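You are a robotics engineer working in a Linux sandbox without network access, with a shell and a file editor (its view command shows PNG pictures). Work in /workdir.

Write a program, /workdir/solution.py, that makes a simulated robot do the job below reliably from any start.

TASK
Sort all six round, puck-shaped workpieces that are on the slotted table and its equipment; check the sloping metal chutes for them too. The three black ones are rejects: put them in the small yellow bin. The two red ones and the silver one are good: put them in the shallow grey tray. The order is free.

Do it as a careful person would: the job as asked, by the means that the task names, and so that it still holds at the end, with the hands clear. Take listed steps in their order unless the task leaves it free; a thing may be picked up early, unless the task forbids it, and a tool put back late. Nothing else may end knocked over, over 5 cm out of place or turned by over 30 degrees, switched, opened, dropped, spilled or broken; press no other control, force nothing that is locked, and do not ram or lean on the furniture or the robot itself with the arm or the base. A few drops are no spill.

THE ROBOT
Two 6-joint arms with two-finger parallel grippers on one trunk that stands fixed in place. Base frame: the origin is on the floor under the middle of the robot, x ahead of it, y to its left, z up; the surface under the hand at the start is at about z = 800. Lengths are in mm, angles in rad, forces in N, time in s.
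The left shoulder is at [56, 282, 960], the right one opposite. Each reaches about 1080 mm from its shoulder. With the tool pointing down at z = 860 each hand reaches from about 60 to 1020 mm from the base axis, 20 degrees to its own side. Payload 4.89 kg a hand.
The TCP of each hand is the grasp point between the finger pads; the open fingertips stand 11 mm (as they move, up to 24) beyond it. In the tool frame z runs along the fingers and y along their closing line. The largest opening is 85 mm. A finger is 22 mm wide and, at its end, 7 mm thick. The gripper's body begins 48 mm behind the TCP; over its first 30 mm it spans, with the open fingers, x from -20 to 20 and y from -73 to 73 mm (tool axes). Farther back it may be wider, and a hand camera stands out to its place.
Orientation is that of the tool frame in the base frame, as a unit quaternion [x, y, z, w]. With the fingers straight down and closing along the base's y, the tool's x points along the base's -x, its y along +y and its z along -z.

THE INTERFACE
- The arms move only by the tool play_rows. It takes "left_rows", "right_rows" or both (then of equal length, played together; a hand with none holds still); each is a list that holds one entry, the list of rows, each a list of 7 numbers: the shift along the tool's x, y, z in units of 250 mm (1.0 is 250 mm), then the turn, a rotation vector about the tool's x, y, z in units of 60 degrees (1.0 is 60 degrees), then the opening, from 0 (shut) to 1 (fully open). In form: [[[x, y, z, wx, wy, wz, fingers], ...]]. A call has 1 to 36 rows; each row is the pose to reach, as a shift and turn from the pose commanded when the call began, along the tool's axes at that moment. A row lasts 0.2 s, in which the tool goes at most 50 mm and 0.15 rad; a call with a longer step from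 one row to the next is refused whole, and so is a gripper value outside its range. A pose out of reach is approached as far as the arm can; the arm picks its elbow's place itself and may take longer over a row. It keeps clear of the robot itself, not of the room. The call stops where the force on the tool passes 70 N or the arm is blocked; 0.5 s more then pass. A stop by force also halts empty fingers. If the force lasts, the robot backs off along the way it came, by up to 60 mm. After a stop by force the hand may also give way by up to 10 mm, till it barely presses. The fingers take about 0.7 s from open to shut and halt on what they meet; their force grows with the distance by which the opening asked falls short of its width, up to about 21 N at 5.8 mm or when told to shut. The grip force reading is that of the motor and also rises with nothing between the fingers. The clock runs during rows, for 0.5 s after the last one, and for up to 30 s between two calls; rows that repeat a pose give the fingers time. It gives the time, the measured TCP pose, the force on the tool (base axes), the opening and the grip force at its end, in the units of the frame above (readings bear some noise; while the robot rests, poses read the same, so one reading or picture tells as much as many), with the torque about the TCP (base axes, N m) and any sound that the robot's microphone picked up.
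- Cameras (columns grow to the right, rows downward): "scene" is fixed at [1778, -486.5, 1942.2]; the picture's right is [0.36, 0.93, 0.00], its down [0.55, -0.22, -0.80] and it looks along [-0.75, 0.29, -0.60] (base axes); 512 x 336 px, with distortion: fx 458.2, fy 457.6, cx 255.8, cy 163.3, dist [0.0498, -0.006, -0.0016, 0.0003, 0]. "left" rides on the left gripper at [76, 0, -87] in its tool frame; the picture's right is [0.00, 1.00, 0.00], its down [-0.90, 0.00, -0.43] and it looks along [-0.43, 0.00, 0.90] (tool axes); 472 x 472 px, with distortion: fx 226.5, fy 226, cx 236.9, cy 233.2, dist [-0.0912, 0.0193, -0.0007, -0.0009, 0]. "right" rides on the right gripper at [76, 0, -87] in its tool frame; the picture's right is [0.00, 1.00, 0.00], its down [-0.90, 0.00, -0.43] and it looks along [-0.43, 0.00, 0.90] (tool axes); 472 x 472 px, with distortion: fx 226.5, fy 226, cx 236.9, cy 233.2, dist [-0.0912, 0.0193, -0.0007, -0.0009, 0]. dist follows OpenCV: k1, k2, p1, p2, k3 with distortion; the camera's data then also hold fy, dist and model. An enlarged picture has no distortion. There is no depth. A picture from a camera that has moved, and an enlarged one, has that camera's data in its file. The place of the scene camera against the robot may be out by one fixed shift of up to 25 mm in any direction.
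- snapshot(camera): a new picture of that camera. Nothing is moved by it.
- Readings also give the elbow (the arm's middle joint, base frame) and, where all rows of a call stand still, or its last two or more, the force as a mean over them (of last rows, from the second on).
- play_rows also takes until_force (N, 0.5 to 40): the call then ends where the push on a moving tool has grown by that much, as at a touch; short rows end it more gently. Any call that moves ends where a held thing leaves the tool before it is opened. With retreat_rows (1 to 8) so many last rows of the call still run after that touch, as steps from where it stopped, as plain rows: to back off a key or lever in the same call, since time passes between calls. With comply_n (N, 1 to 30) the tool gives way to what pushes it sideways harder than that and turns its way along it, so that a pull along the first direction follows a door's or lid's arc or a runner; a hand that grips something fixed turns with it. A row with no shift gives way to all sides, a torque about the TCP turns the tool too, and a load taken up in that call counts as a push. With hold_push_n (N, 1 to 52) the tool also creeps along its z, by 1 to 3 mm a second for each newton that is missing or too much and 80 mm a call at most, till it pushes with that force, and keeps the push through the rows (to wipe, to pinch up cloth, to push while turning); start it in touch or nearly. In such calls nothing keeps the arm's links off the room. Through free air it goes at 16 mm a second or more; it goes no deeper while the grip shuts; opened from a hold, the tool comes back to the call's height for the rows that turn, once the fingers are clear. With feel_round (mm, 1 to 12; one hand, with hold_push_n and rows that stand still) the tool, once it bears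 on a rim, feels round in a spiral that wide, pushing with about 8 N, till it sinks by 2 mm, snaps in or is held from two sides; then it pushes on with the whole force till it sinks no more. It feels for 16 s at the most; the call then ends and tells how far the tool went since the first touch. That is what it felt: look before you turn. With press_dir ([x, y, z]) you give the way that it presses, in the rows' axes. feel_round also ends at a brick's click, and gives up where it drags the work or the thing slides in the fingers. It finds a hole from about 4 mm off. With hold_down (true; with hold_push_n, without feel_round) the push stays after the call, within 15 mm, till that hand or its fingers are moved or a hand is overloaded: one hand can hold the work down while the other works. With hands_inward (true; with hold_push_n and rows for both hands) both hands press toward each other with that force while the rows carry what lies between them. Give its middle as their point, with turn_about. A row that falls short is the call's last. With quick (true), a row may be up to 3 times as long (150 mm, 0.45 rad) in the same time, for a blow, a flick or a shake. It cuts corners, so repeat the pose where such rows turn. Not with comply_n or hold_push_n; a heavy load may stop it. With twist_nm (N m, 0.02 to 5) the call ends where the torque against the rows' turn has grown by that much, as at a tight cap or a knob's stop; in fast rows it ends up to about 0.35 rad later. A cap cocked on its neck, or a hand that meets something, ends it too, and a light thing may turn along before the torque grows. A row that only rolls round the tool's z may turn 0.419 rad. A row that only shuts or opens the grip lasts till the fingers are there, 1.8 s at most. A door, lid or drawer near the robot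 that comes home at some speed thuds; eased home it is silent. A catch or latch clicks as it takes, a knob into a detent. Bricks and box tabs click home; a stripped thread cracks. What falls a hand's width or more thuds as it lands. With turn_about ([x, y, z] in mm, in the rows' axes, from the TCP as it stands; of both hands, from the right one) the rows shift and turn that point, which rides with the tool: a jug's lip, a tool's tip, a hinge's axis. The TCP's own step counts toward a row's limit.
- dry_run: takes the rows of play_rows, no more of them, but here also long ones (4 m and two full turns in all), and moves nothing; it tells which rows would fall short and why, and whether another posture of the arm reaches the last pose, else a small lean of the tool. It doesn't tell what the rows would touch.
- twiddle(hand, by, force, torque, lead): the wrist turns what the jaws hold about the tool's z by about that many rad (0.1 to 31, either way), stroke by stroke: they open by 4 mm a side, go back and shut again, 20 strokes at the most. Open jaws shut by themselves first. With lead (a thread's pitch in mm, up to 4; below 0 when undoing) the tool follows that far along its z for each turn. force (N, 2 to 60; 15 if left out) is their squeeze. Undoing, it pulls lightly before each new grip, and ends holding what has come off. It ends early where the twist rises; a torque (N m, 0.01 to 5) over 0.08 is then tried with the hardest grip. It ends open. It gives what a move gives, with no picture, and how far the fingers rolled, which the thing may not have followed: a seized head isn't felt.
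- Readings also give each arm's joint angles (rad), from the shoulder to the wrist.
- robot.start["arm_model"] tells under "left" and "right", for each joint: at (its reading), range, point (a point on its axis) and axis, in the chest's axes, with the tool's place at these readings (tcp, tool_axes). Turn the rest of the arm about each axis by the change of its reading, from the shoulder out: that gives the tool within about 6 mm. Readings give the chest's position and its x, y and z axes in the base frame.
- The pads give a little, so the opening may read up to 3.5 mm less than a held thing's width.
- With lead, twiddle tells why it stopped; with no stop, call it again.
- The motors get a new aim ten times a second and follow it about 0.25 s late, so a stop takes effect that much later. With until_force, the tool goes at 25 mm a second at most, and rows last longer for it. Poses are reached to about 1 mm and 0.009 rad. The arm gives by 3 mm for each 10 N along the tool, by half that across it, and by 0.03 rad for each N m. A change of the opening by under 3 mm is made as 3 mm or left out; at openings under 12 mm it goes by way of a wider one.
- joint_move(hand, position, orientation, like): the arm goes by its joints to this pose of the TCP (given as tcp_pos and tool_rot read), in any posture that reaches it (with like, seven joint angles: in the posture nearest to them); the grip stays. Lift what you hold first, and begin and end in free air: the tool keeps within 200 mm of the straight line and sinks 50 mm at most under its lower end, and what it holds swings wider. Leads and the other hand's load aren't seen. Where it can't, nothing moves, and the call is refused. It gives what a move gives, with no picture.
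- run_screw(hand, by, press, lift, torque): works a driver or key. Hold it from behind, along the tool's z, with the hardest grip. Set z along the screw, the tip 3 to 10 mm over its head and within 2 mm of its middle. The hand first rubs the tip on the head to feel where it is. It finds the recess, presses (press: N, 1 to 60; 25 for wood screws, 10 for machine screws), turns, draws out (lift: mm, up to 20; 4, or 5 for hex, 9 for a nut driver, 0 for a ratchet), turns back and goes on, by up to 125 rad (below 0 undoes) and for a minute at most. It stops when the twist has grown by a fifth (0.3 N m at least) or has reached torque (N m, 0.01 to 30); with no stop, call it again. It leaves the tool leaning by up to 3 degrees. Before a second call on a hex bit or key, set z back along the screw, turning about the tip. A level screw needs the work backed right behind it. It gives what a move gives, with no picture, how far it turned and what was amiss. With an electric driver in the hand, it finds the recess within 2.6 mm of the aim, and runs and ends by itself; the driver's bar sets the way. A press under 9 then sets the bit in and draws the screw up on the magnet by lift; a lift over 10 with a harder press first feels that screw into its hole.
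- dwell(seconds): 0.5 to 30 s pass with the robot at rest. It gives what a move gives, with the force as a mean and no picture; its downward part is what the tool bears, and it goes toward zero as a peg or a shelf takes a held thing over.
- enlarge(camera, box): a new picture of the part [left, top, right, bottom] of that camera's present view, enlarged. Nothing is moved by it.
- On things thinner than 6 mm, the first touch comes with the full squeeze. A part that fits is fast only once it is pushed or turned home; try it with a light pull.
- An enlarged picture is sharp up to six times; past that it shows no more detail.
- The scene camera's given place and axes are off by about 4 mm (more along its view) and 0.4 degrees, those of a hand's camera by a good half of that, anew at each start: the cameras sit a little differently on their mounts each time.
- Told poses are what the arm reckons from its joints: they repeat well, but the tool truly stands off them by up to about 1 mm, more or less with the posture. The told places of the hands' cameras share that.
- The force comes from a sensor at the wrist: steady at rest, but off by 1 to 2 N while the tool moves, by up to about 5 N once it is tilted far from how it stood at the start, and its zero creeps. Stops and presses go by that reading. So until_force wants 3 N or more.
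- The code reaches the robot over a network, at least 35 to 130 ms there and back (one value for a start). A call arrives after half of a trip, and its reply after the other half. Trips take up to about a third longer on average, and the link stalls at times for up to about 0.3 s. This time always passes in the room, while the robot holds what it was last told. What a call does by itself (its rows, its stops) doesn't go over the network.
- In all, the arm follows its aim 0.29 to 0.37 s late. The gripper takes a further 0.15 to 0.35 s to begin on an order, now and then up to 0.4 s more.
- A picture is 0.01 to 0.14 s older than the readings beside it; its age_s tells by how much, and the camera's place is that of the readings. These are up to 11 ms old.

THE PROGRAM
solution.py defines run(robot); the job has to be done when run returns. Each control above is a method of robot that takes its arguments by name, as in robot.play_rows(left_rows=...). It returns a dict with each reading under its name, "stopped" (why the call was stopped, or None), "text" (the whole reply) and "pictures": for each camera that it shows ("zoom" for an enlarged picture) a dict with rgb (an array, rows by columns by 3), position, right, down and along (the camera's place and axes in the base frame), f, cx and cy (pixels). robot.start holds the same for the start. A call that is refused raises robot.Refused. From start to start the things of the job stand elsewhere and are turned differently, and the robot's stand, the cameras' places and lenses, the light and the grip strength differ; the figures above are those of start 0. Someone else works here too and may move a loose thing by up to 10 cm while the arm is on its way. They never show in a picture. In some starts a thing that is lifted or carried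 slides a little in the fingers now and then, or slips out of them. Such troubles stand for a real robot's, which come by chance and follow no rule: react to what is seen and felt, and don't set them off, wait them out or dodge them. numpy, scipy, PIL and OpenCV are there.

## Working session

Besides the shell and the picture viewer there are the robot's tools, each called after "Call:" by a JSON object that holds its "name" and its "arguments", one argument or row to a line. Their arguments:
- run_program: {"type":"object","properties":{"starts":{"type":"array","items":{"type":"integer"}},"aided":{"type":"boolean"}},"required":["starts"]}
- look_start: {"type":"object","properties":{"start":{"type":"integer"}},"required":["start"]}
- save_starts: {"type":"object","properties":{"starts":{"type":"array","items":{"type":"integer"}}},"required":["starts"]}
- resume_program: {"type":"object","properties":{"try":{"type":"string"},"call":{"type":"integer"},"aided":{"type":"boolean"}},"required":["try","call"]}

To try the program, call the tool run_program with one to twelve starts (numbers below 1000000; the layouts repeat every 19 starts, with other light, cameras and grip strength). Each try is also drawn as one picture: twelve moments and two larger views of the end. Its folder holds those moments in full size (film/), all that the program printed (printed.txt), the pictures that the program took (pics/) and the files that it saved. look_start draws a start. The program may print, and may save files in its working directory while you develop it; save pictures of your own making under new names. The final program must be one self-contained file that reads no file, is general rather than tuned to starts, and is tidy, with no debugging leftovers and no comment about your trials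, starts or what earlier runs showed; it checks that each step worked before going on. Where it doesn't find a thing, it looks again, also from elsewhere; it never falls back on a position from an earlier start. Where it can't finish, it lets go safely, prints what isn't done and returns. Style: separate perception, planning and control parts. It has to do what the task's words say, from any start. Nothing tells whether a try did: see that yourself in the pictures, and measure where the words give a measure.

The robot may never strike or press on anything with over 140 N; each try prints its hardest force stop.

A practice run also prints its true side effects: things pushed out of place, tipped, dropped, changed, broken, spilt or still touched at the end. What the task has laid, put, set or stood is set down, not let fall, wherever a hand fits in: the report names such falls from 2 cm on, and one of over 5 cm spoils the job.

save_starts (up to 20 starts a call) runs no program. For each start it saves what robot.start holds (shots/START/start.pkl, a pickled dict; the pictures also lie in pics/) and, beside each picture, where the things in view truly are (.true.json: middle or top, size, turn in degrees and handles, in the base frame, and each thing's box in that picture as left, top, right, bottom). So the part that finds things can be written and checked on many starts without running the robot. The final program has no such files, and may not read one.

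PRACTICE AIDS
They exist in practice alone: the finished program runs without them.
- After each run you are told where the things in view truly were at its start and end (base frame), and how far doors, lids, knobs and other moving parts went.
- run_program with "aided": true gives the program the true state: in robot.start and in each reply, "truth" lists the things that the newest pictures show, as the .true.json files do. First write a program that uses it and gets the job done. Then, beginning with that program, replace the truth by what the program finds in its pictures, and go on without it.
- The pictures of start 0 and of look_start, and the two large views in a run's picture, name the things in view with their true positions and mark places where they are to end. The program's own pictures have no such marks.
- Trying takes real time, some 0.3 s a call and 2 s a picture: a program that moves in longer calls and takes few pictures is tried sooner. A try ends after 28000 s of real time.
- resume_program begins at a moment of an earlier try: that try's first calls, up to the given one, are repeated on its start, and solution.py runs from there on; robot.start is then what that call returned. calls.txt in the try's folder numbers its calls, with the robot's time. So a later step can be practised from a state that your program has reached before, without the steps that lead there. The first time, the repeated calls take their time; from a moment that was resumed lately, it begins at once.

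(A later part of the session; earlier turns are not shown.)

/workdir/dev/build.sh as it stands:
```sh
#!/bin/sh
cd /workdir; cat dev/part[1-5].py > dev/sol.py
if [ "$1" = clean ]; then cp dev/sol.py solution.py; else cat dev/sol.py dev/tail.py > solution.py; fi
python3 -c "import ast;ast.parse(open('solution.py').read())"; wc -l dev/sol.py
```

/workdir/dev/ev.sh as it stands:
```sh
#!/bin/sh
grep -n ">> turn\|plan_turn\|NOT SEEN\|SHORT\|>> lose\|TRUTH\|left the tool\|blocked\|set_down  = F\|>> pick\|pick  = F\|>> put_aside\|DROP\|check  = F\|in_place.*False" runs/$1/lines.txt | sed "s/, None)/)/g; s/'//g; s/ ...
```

```bash
cd /workdir; for s in 025_start2038 024_start2016 024_start2018 024_start2024 025_start2029 025_start2031 025_start2042 025_start2015; do echo $s: $(ls runs/$s/pics | grep png | grep -v ^000 | sed 's/_zoom.png//; s/_left.png/L/; s/_right.png/R/' | tr '\n' ' '); done; cat > dev/mont2.py <<'E'
import sys,cv2,numpy as np,glob,os
d=sys.argv[1]; lo=int(sys.argv[2]); hi=int(sys.argv[3]); ims=[]; S=160
for f in sorted(glob.glob(f'runs/{d}/pics/*.png')):
    n=int(os.path.basename(f)[:3])
    if not lo<=n<=hi: continue
    x=cv2.imread(f); s=S/max(x.shape[:2]); x=cv2.resize(x,None,fx=s,fy=s,interpolation=cv2.INTER_AREA)
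    im=np.zeros((S,S,3),np.uint8); im[:x.shape[0],:x.shape[1]]=x[:S,:S]
    cv2.putText(im,str(n),(3,14),0,0.5,(0,255,0),2); ims.append(im)
while len(ims)%9: ims.append(np.zeros_like(ims[0]))
cv2.imwrite(sys.argv[4],np.vstack([np.hstack(ims[i:i+9]) for i in range(0,len(ims),9)]))
E
python3 dev/mont2.py 025_start2038 40 400 dev/m1.png
```

```text
025_start2038: 004L 005 007 009 011 014 016 018 021 023 026 030R 031 032 035R 036 037 039 041 046 053 063R 064 065 068 070 074 081 088R 089 090 094 096 099 103 108 114L 121 126 132L 139 141 145 152L 159 164 172R 173 174 176 178 182 188 195 197 202 209R 215 217 219 224 238 240 245 250L 257 260 262 266 275R 276 277 279 281 286 291R 298 301 303
024_start2016: 004L 005 007 009 012 015 017 019 022 026R 027 029 032R 033 034 036 039 042 047 055R 063 069 077R 084 088 093 098 104L 111 115 121L 128 132 134 139 146R 152 156 158 160L 161 162 166 168 174 180L 186 189 193
024_start2018: 004L 005 007 009 012 014 017 019 021 024 026 030R 031 033 036R 037 038 040 043 046 051 060R 068 071 076 088 094L 101 105 113L 120 125 130L 137 141 143 147 154R 161 165 167 171 173 176 180 186L 192 196 199
024_start2024: 004L 005 007 009 012 014 016 019 021 024 027 031R 032 034 036R 037 038 041 043 046 051 061R 062 063 066 068 071 076 082R 089 093 098 104L 111 115 126 133L 140 145 151L 157 161 163 167 174R 181 184 187 191 197L 203 207 210
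025_start2029: 004L 005 007 009 012 015 017 021R 022 025 027 030 032R 033 035 037R 038 040 042 044 048 053 061R 069 074 082R 090 094 099 105L 112 117 123L 130 134 144 146 151 158R 165 168 170 175 181L 187 191 194
025_start2031: 004L 005 007 009 011 015R 016 019 023 025 029 031 034R 035 036 039R 040 041 043 046 049 054 063R 071 074 080 086L 093 098 106L 113 118 122 128L 135 139 141 145 153R 159 163 165 170 175L 182 185 189
025_start2042: 003L 004 006 008 010 013 015 017 020 022 025 029R 030 032 034R 035 036 039 041 044 049 057R 065 069 074 081L 088 093 099L 106 111 119L 126 130 139 141 146 153R 159 163 165 170 175L 182 185 189
025_start2015: 003L 004 006 008 011 015R 016 018 022 024 028R 029 031 033 035 038R 039 040 042 044 048 053 061R 069 075 083R 090 094 099 105L 112 116 122L 129 132 134 139 146L 152 156 158 163 170R 176 178 182
```

View /workdir/dev/m1.png

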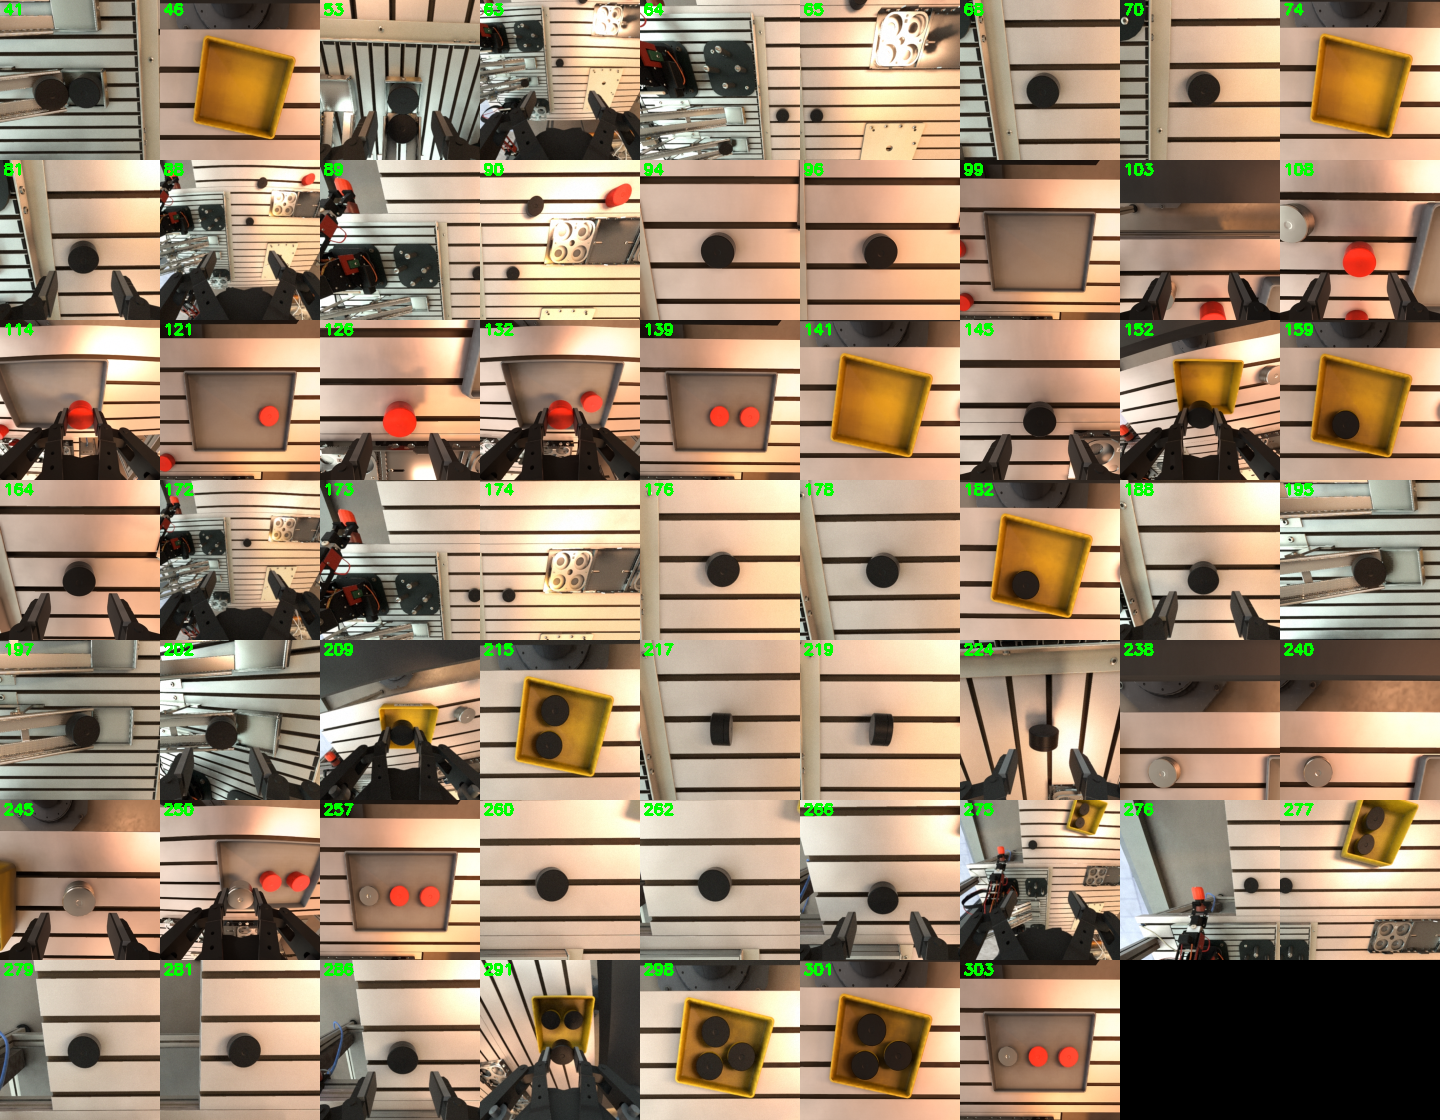

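```bash
cd /workdir && md5sum solution.py dev/solution_v2_clean.py && python3 dev/mont2.py 024_start2016 125 200 dev/a.png && python3 dev/mont2.py 024_start2018 60 200 dev/b.png && python3 dev/mont2.py 024_start2024 45 210 dev/c.png && python3 - <<'E'
import cv2,numpy as np
ims=[cv2.imread(f'dev/{n}.png') for n in 'abc']
bar=np.full((8,ims[0].shape[1],3),255,np.uint8)
cv2.imwrite('dev/m1.png',np.vstack([ims[0],bar,ims[1],bar,ims[2]]))
E
sh dev/build.sh
```

```text
a79c2be13bce9c6bbdd2c7b5c82fa800  solution.py
a79c2be13bce9c6bbdd2c7b5c82fa800  dev/solution_v2_clean.py
1322 dev/sol.py
```

View /workdir/dev/m1.png

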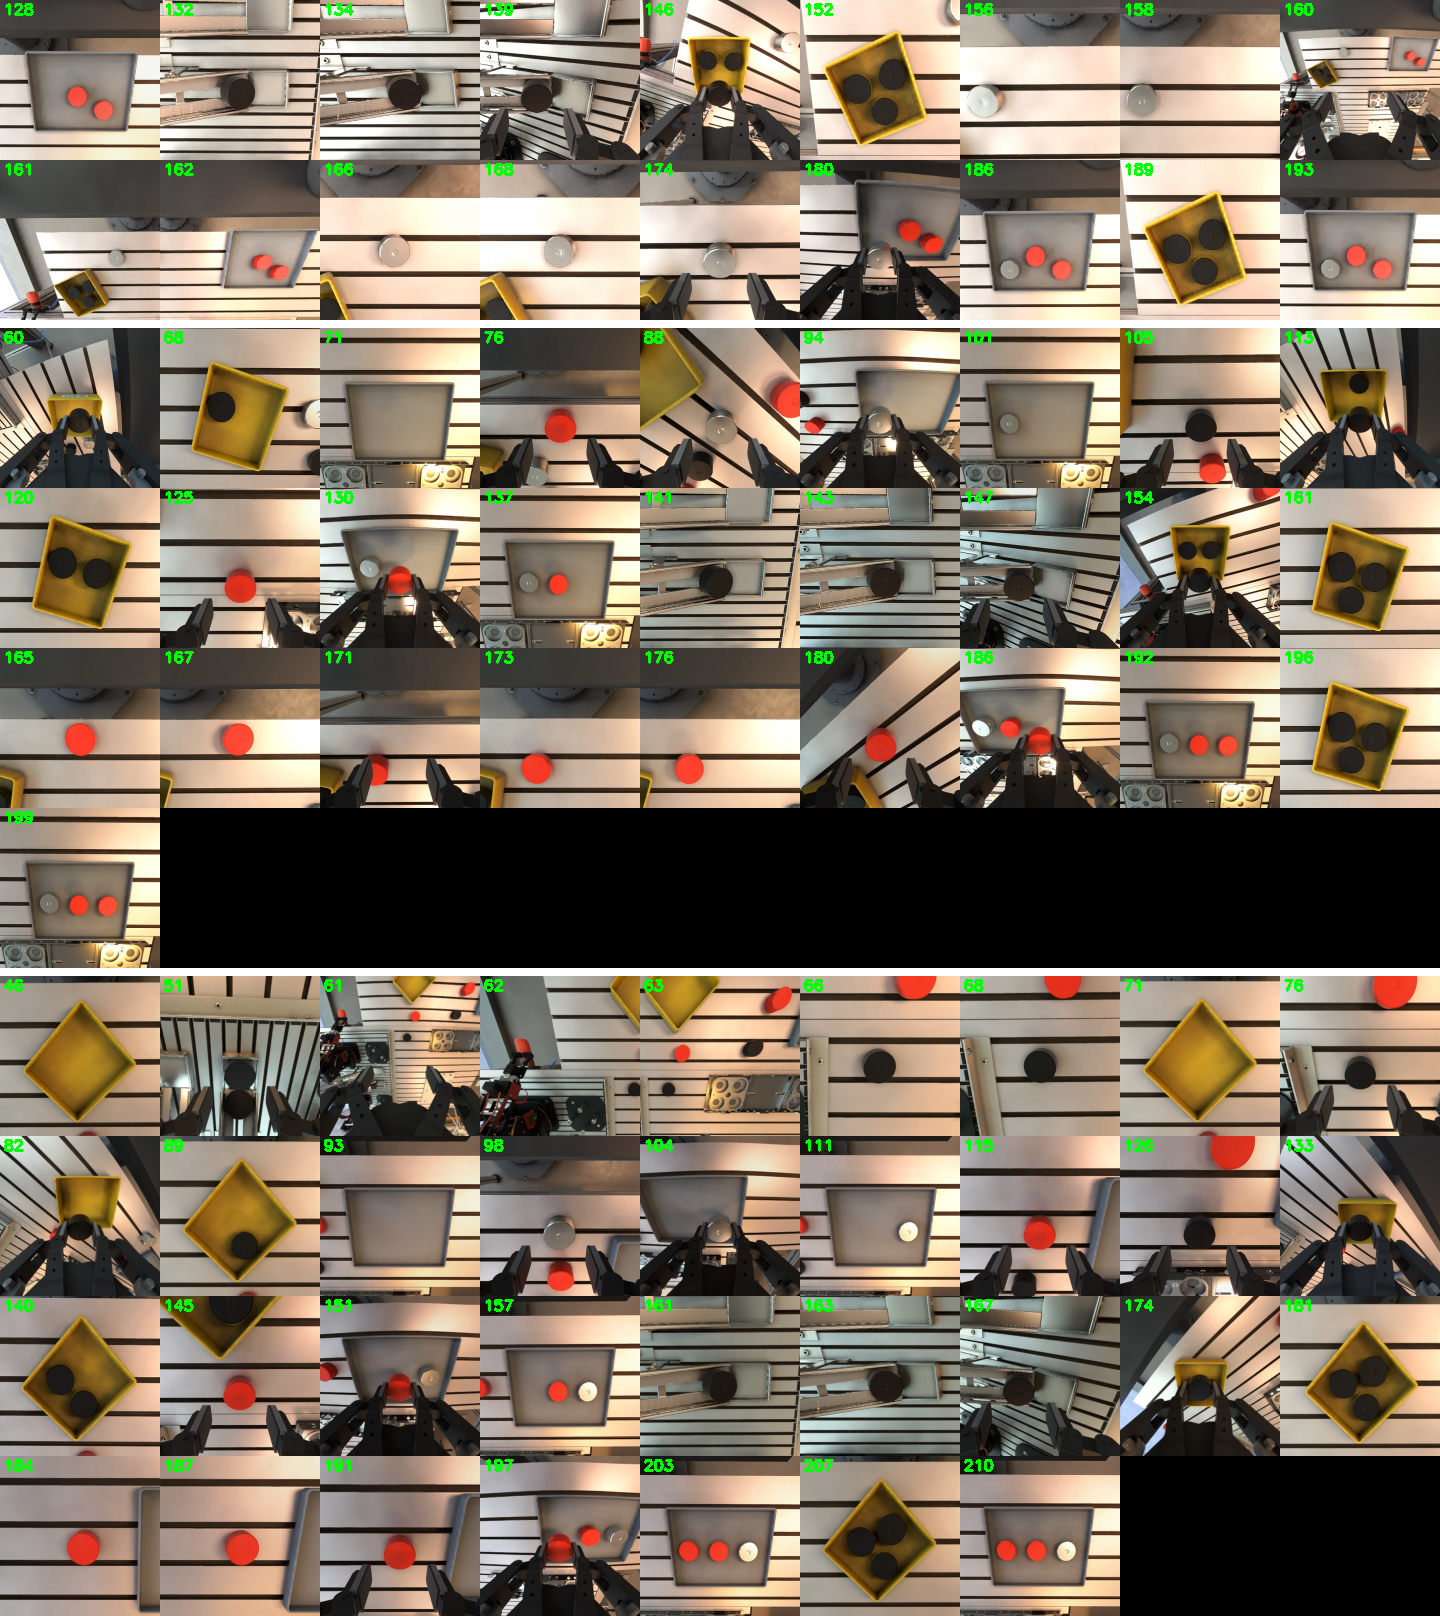

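Call:
{"name": "run_program", "arguments": {
  "starts": [2038],
  "aided": true
}}

```text
start 2038: the program ran to its end; ended at 420 s after 202 calls; force stops 0; side effects: none; picture: runs/026_start2038/film.png
truly, at the start (base frame, mm): black workpiece middle [469.0, 49.0, 811.0], turned 152.0 degrees; yellow reject tray middle [282.0, 29.0, 820.0], turned -102.0 degrees; black workpiece middle [822.0, -181.0, 843.0], turned -90.0 degrees; black workpiece middle [822.0, -223.0, 852.0], turned -90.0 degrees; red workpiece middle [449.0, 247.0, 812.0], turned -148.0 degrees; grey stock tray top [340.0, 432.0, 803.0], turned -90.0 degrees; red workpiece middle [327.0, 250.0, 812.0], turned 138.0 degrees; silver workpiece middle [226.0, 230.0, 812.0], turned 102.0 degrees; steel pallet two middle [550.0, 408.0, 810.0], turned -90.0 degrees; near arm forearm middle [558.0, -337.0, 950.0], turned to 48.0 degrees (shut -30.0, open 60.0); near arm upper link middle [615.0, -347.0, 957.0], turned to 0.0 degrees (shut -12.0, open 40.0); steel pallet three middle [550.0, 160.0, 810.0], turned -90.0 degrees; near arm turret middle [626.0, -334.0, 871.0], turned to 0.0 degrees (shut -110.0, open 12.0); grey stock tray middle [340.0, 432.0, 811.0], turned -90.0 degrees; near arm wrist middle [488.0, -337.0, 866.0], turned to 2.0 degrees (shut -60.0, open 70.0); near arm right jaw middle [450.0, -319.0, 818.0], slid to -0.0 (shut -4.0, open 17.0)
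truly, at the end (base frame, mm): black workpiece middle [288.0, 56.0, 815.0], turned -127.0 degrees; yellow reject tray middle [282.0, 29.0, 820.0], turned -102.0 degrees; black workpiece middle [304.0, 12.0, 815.0], turned -67.0 degrees; black workpiece middle [256.0, 18.0, 815.0], turned -96.0 degrees; red workpiece middle [341.0, 365.0, 816.0], turned -148.0 degrees; grey stock tray top [340.0, 432.0, 803.0], turned -90.0 degrees; red workpiece middle [343.0, 429.0, 816.0], turned 138.0 degrees; silver workpiece middle [338.0, 493.0, 816.0], turned 99.0 degrees; near arm forearm middle [558.0, -337.0, 950.0], turned to 48.0 degrees (shut -30.0, open 60.0); near arm wrist middle [488.0, -337.0, 866.0], turned to 2.0 degrees (shut -60.0, open 70.0); near arm left jaw middle [450.0, -355.0, 818.0], slid to -0.0 (shut -4.0, open 17.0); grey stock tray middle [340.0, 432.0, 811.0], turned -90.0 degrees; steel pallet two middle [550.0, 408.0, 810.0], turned -90.0 degrees; near arm right jaw middle [450.0, -319.0, 818.0], slid to -0.0 (shut -4.0, open 17.0); near arm upper link middle [615.0, -347.0, 957.0], turned to 0.0 degrees (shut -12.0, open 40.0); red air valve middle [415.0, -369.0, 751.0], turned to 0.0 degrees (shut 0.0, open 90.0)
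truly, parts that move: near arm forearm turns from -30 (shut) to 60 (open) degrees: 48 at the start, 48 to 48 on the way, 48 at the end; near arm upper link turns from -12 (shut) to 40 (open) degrees: 0 at the start, 0 to 0 on the way, 0 at the end; near arm turret turns from -110 (shut) to 12 (open) degrees: 0 at the start, 0 to 0 on the way, 0 at the end; near arm wrist turns from -60 (shut) to 70 (open) degrees: 2 at the start, 2 to 2 on the way, 2 at the end; near arm right jaw slides from -4 (shut) to 17 (open) mm: -0 at the start, -0 to -0 on the way, -0 at the end; near arm left jaw slides from -4 (shut) to 17 (open) mm: -0 at the start, -0 to -0 on the way, -0 at the end; red air valve turns from 0 (shut) to 90 (open) degrees: 0 at the start, 0 to 0 on the way, 0 at the end; far arm upper link turns from -12 (shut) to 40 (open) degrees: 0 at the start, 0 to 0 on the way, 0 at the end
All six workpieces are sorted.
calls 202 pics 58 cpu 54 surveys 4 inspects 9 picks 9 lost 1 turns 0 aside 1 short 0 slips 2
```

```bash
cd /workdir && cp dev/solution_v2_clean.py solution.py; sh dev/ev.sh 026_start2038; grep -n -B8 -A6 "left the tool" runs/026_start2038/lines.txt | cut -c1-210 | head -60
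```

```text
4:      TRUTH [(black , (469, 49, 811), 0), (black , (822, -181, 843), 0), (black , (822, -223, 852), 30), (grey s, (340, 432, 811), 0, -90.0), (red wo, (327, 250, 812), 
64:>> pick  right <black [821.8, -180.1, 842.5] t0 s0.56> <yaw -88>
77:      #47 t97.2 r n23 [480.6, -42.1, 882.3] w0.0 F[0.4, -0.1, 0.7] STOP stopped in row 14 (right hand): the held thing left the tool
79:>> lose  [<black [820.3, -180.5, 842.5] t0 s0.56>] [480.6, -42.1, 882.3]
82:      TRUTH [(black , (545, -48, 811), 0), (black , (822, -224, 852), 30)]
115:>> pick  right <black [544.1, -47.4, 812.4] t0 s0.77> <yaw 0>
129:      TRUTH [(black , (304, 11, 877), 0)]
139:      TRUTH [(black , (304, 12, 815), 0)]
151:>> pick  left <silver [227.0, 230.1, 807.9] t0 s0.58> <yaw 0>
166:      TRUTH [(silver, (338, 493, 855), 2)]
176:      TRUTH [(silver, (338, 493, 816), 0)]
183:>> pick  left <red [327.4, 249.9, 812.5] t0 s0.70> <yaw 0>
197:      TRUTH [(red wo, (342, 429, 866), 0)]
207:      TRUTH [(red wo, (343, 429, 816), 0)]
216:>> pick  left <red [449.4, 247.2, 812.4] t0 s0.70> <yaw 0>
230:      TRUTH [(red wo, (339, 368, 850), 4)]
235:   set_down  = False
236:>> put_aside  left <red [449.0, 247.0, 812.4] t0 s0.70> <yaw 0>
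250:>> pick  left <black [469.5, 49.1, 811.0] t0 s0.77> <yaw 0>
254:      TRUTH [(red wo, (671, 200, 812), 0)]
259:      #131 t272.4 l n6 [468.9, 49.7, 874.0] w0.0 F[-0.2, 0.0, -0.5] STOP stopped in row 6 (left hand): the held thing left the tool; 
262:   pick  = False
267:      TRUTH [(black , (469, 50, 811), 0)]
277:>> pick  right <black [821.4, -223.1, 853.2] t32 s0.47> <yaw -4>
292:      TRUTH [(black , (256, 18, 873), 3)]
302:      TRUTH [(black , (256, 18, 815), 0)]
323:>> pick  left <black [469.6, 49.8, 810.8] t0 s0.77> <yaw 0>
338:      TRUTH [(black , (288, 56, 878), 0)]
348:      TRUTH [(black , (288, 56, 815), 0)]
378:>> pick  left <red [671.3, 200.6, 812.7] t0 s0.70> <yaw 0>
392:      TRUTH [(red wo, (341, 365, 863), 0)]
402:      TRUTH [(red wo, (341, 365, 816), 0)]
69-   sight_puck v20 <black [821.8, -180.1, 842.5] t0 s0.56> = [820.3, -180.5, 842.5]
70-      #43 t86.0 r n10 [820.5, -181.3, 860.8] w53.8 F[0.2, 0.2, 0.7] 
71-      #44 t88.2 r n1 [820.4, -181.3, 860.9] w40.2 F[0.2, 0.2, 0.9] 
72-      #45 t89.8 r n3 [820.4, -181.5, 883.2] w40.2 F[0.3, 0.0, 0.0] 
73-   pick  = True
74-   plan_berth  = [[303.8, 9.8], -0.21]
75->> carry  right <black [820.3, -180.5, 842.5] t0 s0.56> <yaw -88> [303.8, 9.8] -0.21
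76-      #46 t93.7 r n8 [820.1, -109.7, 882.8] w40.2 F[0.2, -0.2, 0.5] 
77:      #47 t97.2 r n23 [480.6, -42.1, 882.3] w0.0 F[0.4, -0.1, 0.7] STOP stopped in row 14 (right hand): the held thing left the tool
78-   carry  = False
79->> lose  [<black [820.3, -180.5, 842.5] t0 s0.56>] [480.6, -42.1, 882.3]
80->> survey [530.6, -42.1]
81-      #48 t99.5 r n8 [530.5, -41.6, 1100.1] w85.0 F[0.1, 0.1, 0.2] 
82-      TRUTH [('black ', (545, -48, 811), 0, None), ('black ', (822, -224, 852), 30, None)]
83-   puck_leads  = [<black [545.6, -47.6, 804.4] t0 s1.07>, <red [423.3, -326.6, 797.1] t0 s0.52>, <red [601.0, -312.1, 876.8] t0 s0.42>, <silver [563.9, -200.9, 835.8] t0 s0.38>, <silver [534.9, -136.5, 800.5
--
251-      #125 t259.9 l n13 [470.0, 49.3, 1101.0] w85.0 F[0.6, 0.3, 0.0] 
252-      #126 t261.8 l n6 [470.6, 48.2, 959.1] w54.2 F[0.5, 0.0, 0.4] 
253-      #127 t265.7 l n8 [468.8, 48.9, 878.8] w54.2 F[0.3, 0.0, 0.3] 
254-      TRUTH [('red wo', (671, 200, 812), 0, None)]
255-     is_puck <black [469.1, 49.2, 811.0] t0 s0.75> con 0.69 plain 0.11 True
256-   sight_puck v39 <black [469.5, 49.1, 811.0] t0 s0.77> = [469.1, 49.2, 811.0]
257-      #129 t268.6 l n10 [469.5, 49.4, 829.4] w54.2 F[0.2, -0.2, 0.2] 
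258-      #130 t269.9 l n1 [469.4, 49.4, 829.5] w40.2 F[0.1, -0.5, 0.7] 
259:      #131 t272.4 l n6 [468.9, 49.7, 874.0] w0.0 F[-0.2, 0.0, -0.5] STOP stopped in row 6 (left hand): the held thing left the tool; 
260-      #132 t274.1 l n1 [468.9, 49.7, 874.2] w54.2 F[-0.1, -0.2, -0.6] 
261-      #133 t275.6 l n4 [469.0, 49.7, 889.2] w54.2 F[0.1, -0.1, -0.6] 
262-   pick  = False
263->> transfer  <black [821.4, -223.0, 853.4] t33 s0.47>
264-      #134 t279.9 l n18 [449.3, 539.8, 1099.6] w85.0 F[0.4, 0.0, 0.0] 
265->> inspect  right [821.4, -223.0, 853.4]
```

```bash
cd /workdir && sed -n 216,249p runs/026_start2038/lines.txt | cut -c1-200
```

```text
>> pick  left <red [449.4, 247.2, 812.4] t0 s0.70> <yaw 0>
      #109 t224.4 l n7 [449.9, 247.1, 1100.8] w85.0 F[0.2, 0.5, -0.1] 
      #110 t226.3 l n6 [449.4, 247.5, 959.0] w54.2 F[0.2, -0.1, 0.2] 
      #111 t230.3 l n8 [449.7, 247.9, 879.0] w54.2 F[0.4, -0.2, 0.2] 
     is_puck <red [449.0, 247.0, 812.4] t0 s0.77> con 0.98 plain 0.11 True
   sight_puck v37 <red [449.4, 247.2, 812.4] t0 s0.70> = [449.0, 247.0, 812.4]
      #113 t233.2 l n10 [448.9, 246.9, 829.6] w54.2 F[0.0, 0.0, 0.1] 
      #114 t235.4 l n1 [448.9, 246.9, 829.7] w40.2 F[0.3, 0.0, 0.9] 
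      #115 t238.2 l n6 [448.4, 246.7, 881.3] w40.2 F[0.4, 0.2, -1.2] 
   pick  = True
   plan_berth  = [[338.8, 368.1], -0.00]
>> carry  left <red [449.0, 247.0, 812.4] t0 s0.70> <yaw 0> [338.8, 368.1] -0.00
      #116 t241.0 l n8 [338.5, 367.8, 881.5] w40.2 F[0.4, -0.3, -0.5] 
   carry  = True
      TRUTH [('red wo', (339, 368, 850), 4, None)]
   container_in_place v38 <grey tray [340.8, 432.1, -90.0]> = True
>> set_down  left <red [449.0, 247.0, 812.4] t0 s0.70> <yaw 0> 803.00
      #118 t243.4 l n4 [339.1, 367.5, 849.5] w40.2 F[0.2, -0.1, 0.4] STOP stopped in row 4 (left hand): the force on the tool changed 
      #119 t245.2 l n5 [337.9, 368.3, 881.4] w40.2 F[0.0, -0.1, -1.1] 
   set_down  = False
>> put_aside  left <red [449.0, 247.0, 812.4] t0 s0.70> <yaw 0>
   plan_rest  = [670.0, 200.0]
>> carry  left <red [449.0, 247.0, 812.4] t0 s0.70> <yaw 0> [670.0, 200.0] 0.00
      #120 t249.7 l n19 [671.0, 201.2, 879.4] w40.2 F[0.1, 0.6, -0.3] 
   carry  = True
>> set_down  left <red [449.0, 247.0, 812.4] t0 s0.70> <yaw 0> 800.00
      #121 t251.9 l n4 [670.6, 200.8, 845.2] w40.2 F[-0.3, 0.4, 2.3] 
      #122 t253.0 l n14 [670.7, 200.7, 845.2] w40.2 F[0.6, -0.2, 1.0] STOP stopped in row 3 (left hand): the force on the tool changed 
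      #123 t254.8 l n1 [670.7, 200.7, 845.2] w47.6 F[0.2, -0.1, 0.1] 
      #124 t256.5 l n5 [671.4, 201.0, 879.3] w47.6 F[0.4, -0.2, -0.7] 
   set_down  = True
   put_aside  = True
>> transfer  <black [469.5, 49.1, 811.0] t0 s0.77>
   plan_grasp  = <yaw 0>
```

```bash
cd /workdir && md5sum solution.py dev/solution_v2_clean.py && grep -n "open(\|pickle\|truth\|print(" solution.py
```

```text
a79c2be13bce9c6bbdd2c7b5c82fa800  solution.py
a79c2be13bce9c6bbdd2c7b5c82fa800  dev/solution_v2_clean.py
1054:        print(f"Not done: {'; '.join(undone)}." if undone else "All six workpieces are sorted.")
1321:        print(f"The robot refused a call: {refusal}")
```

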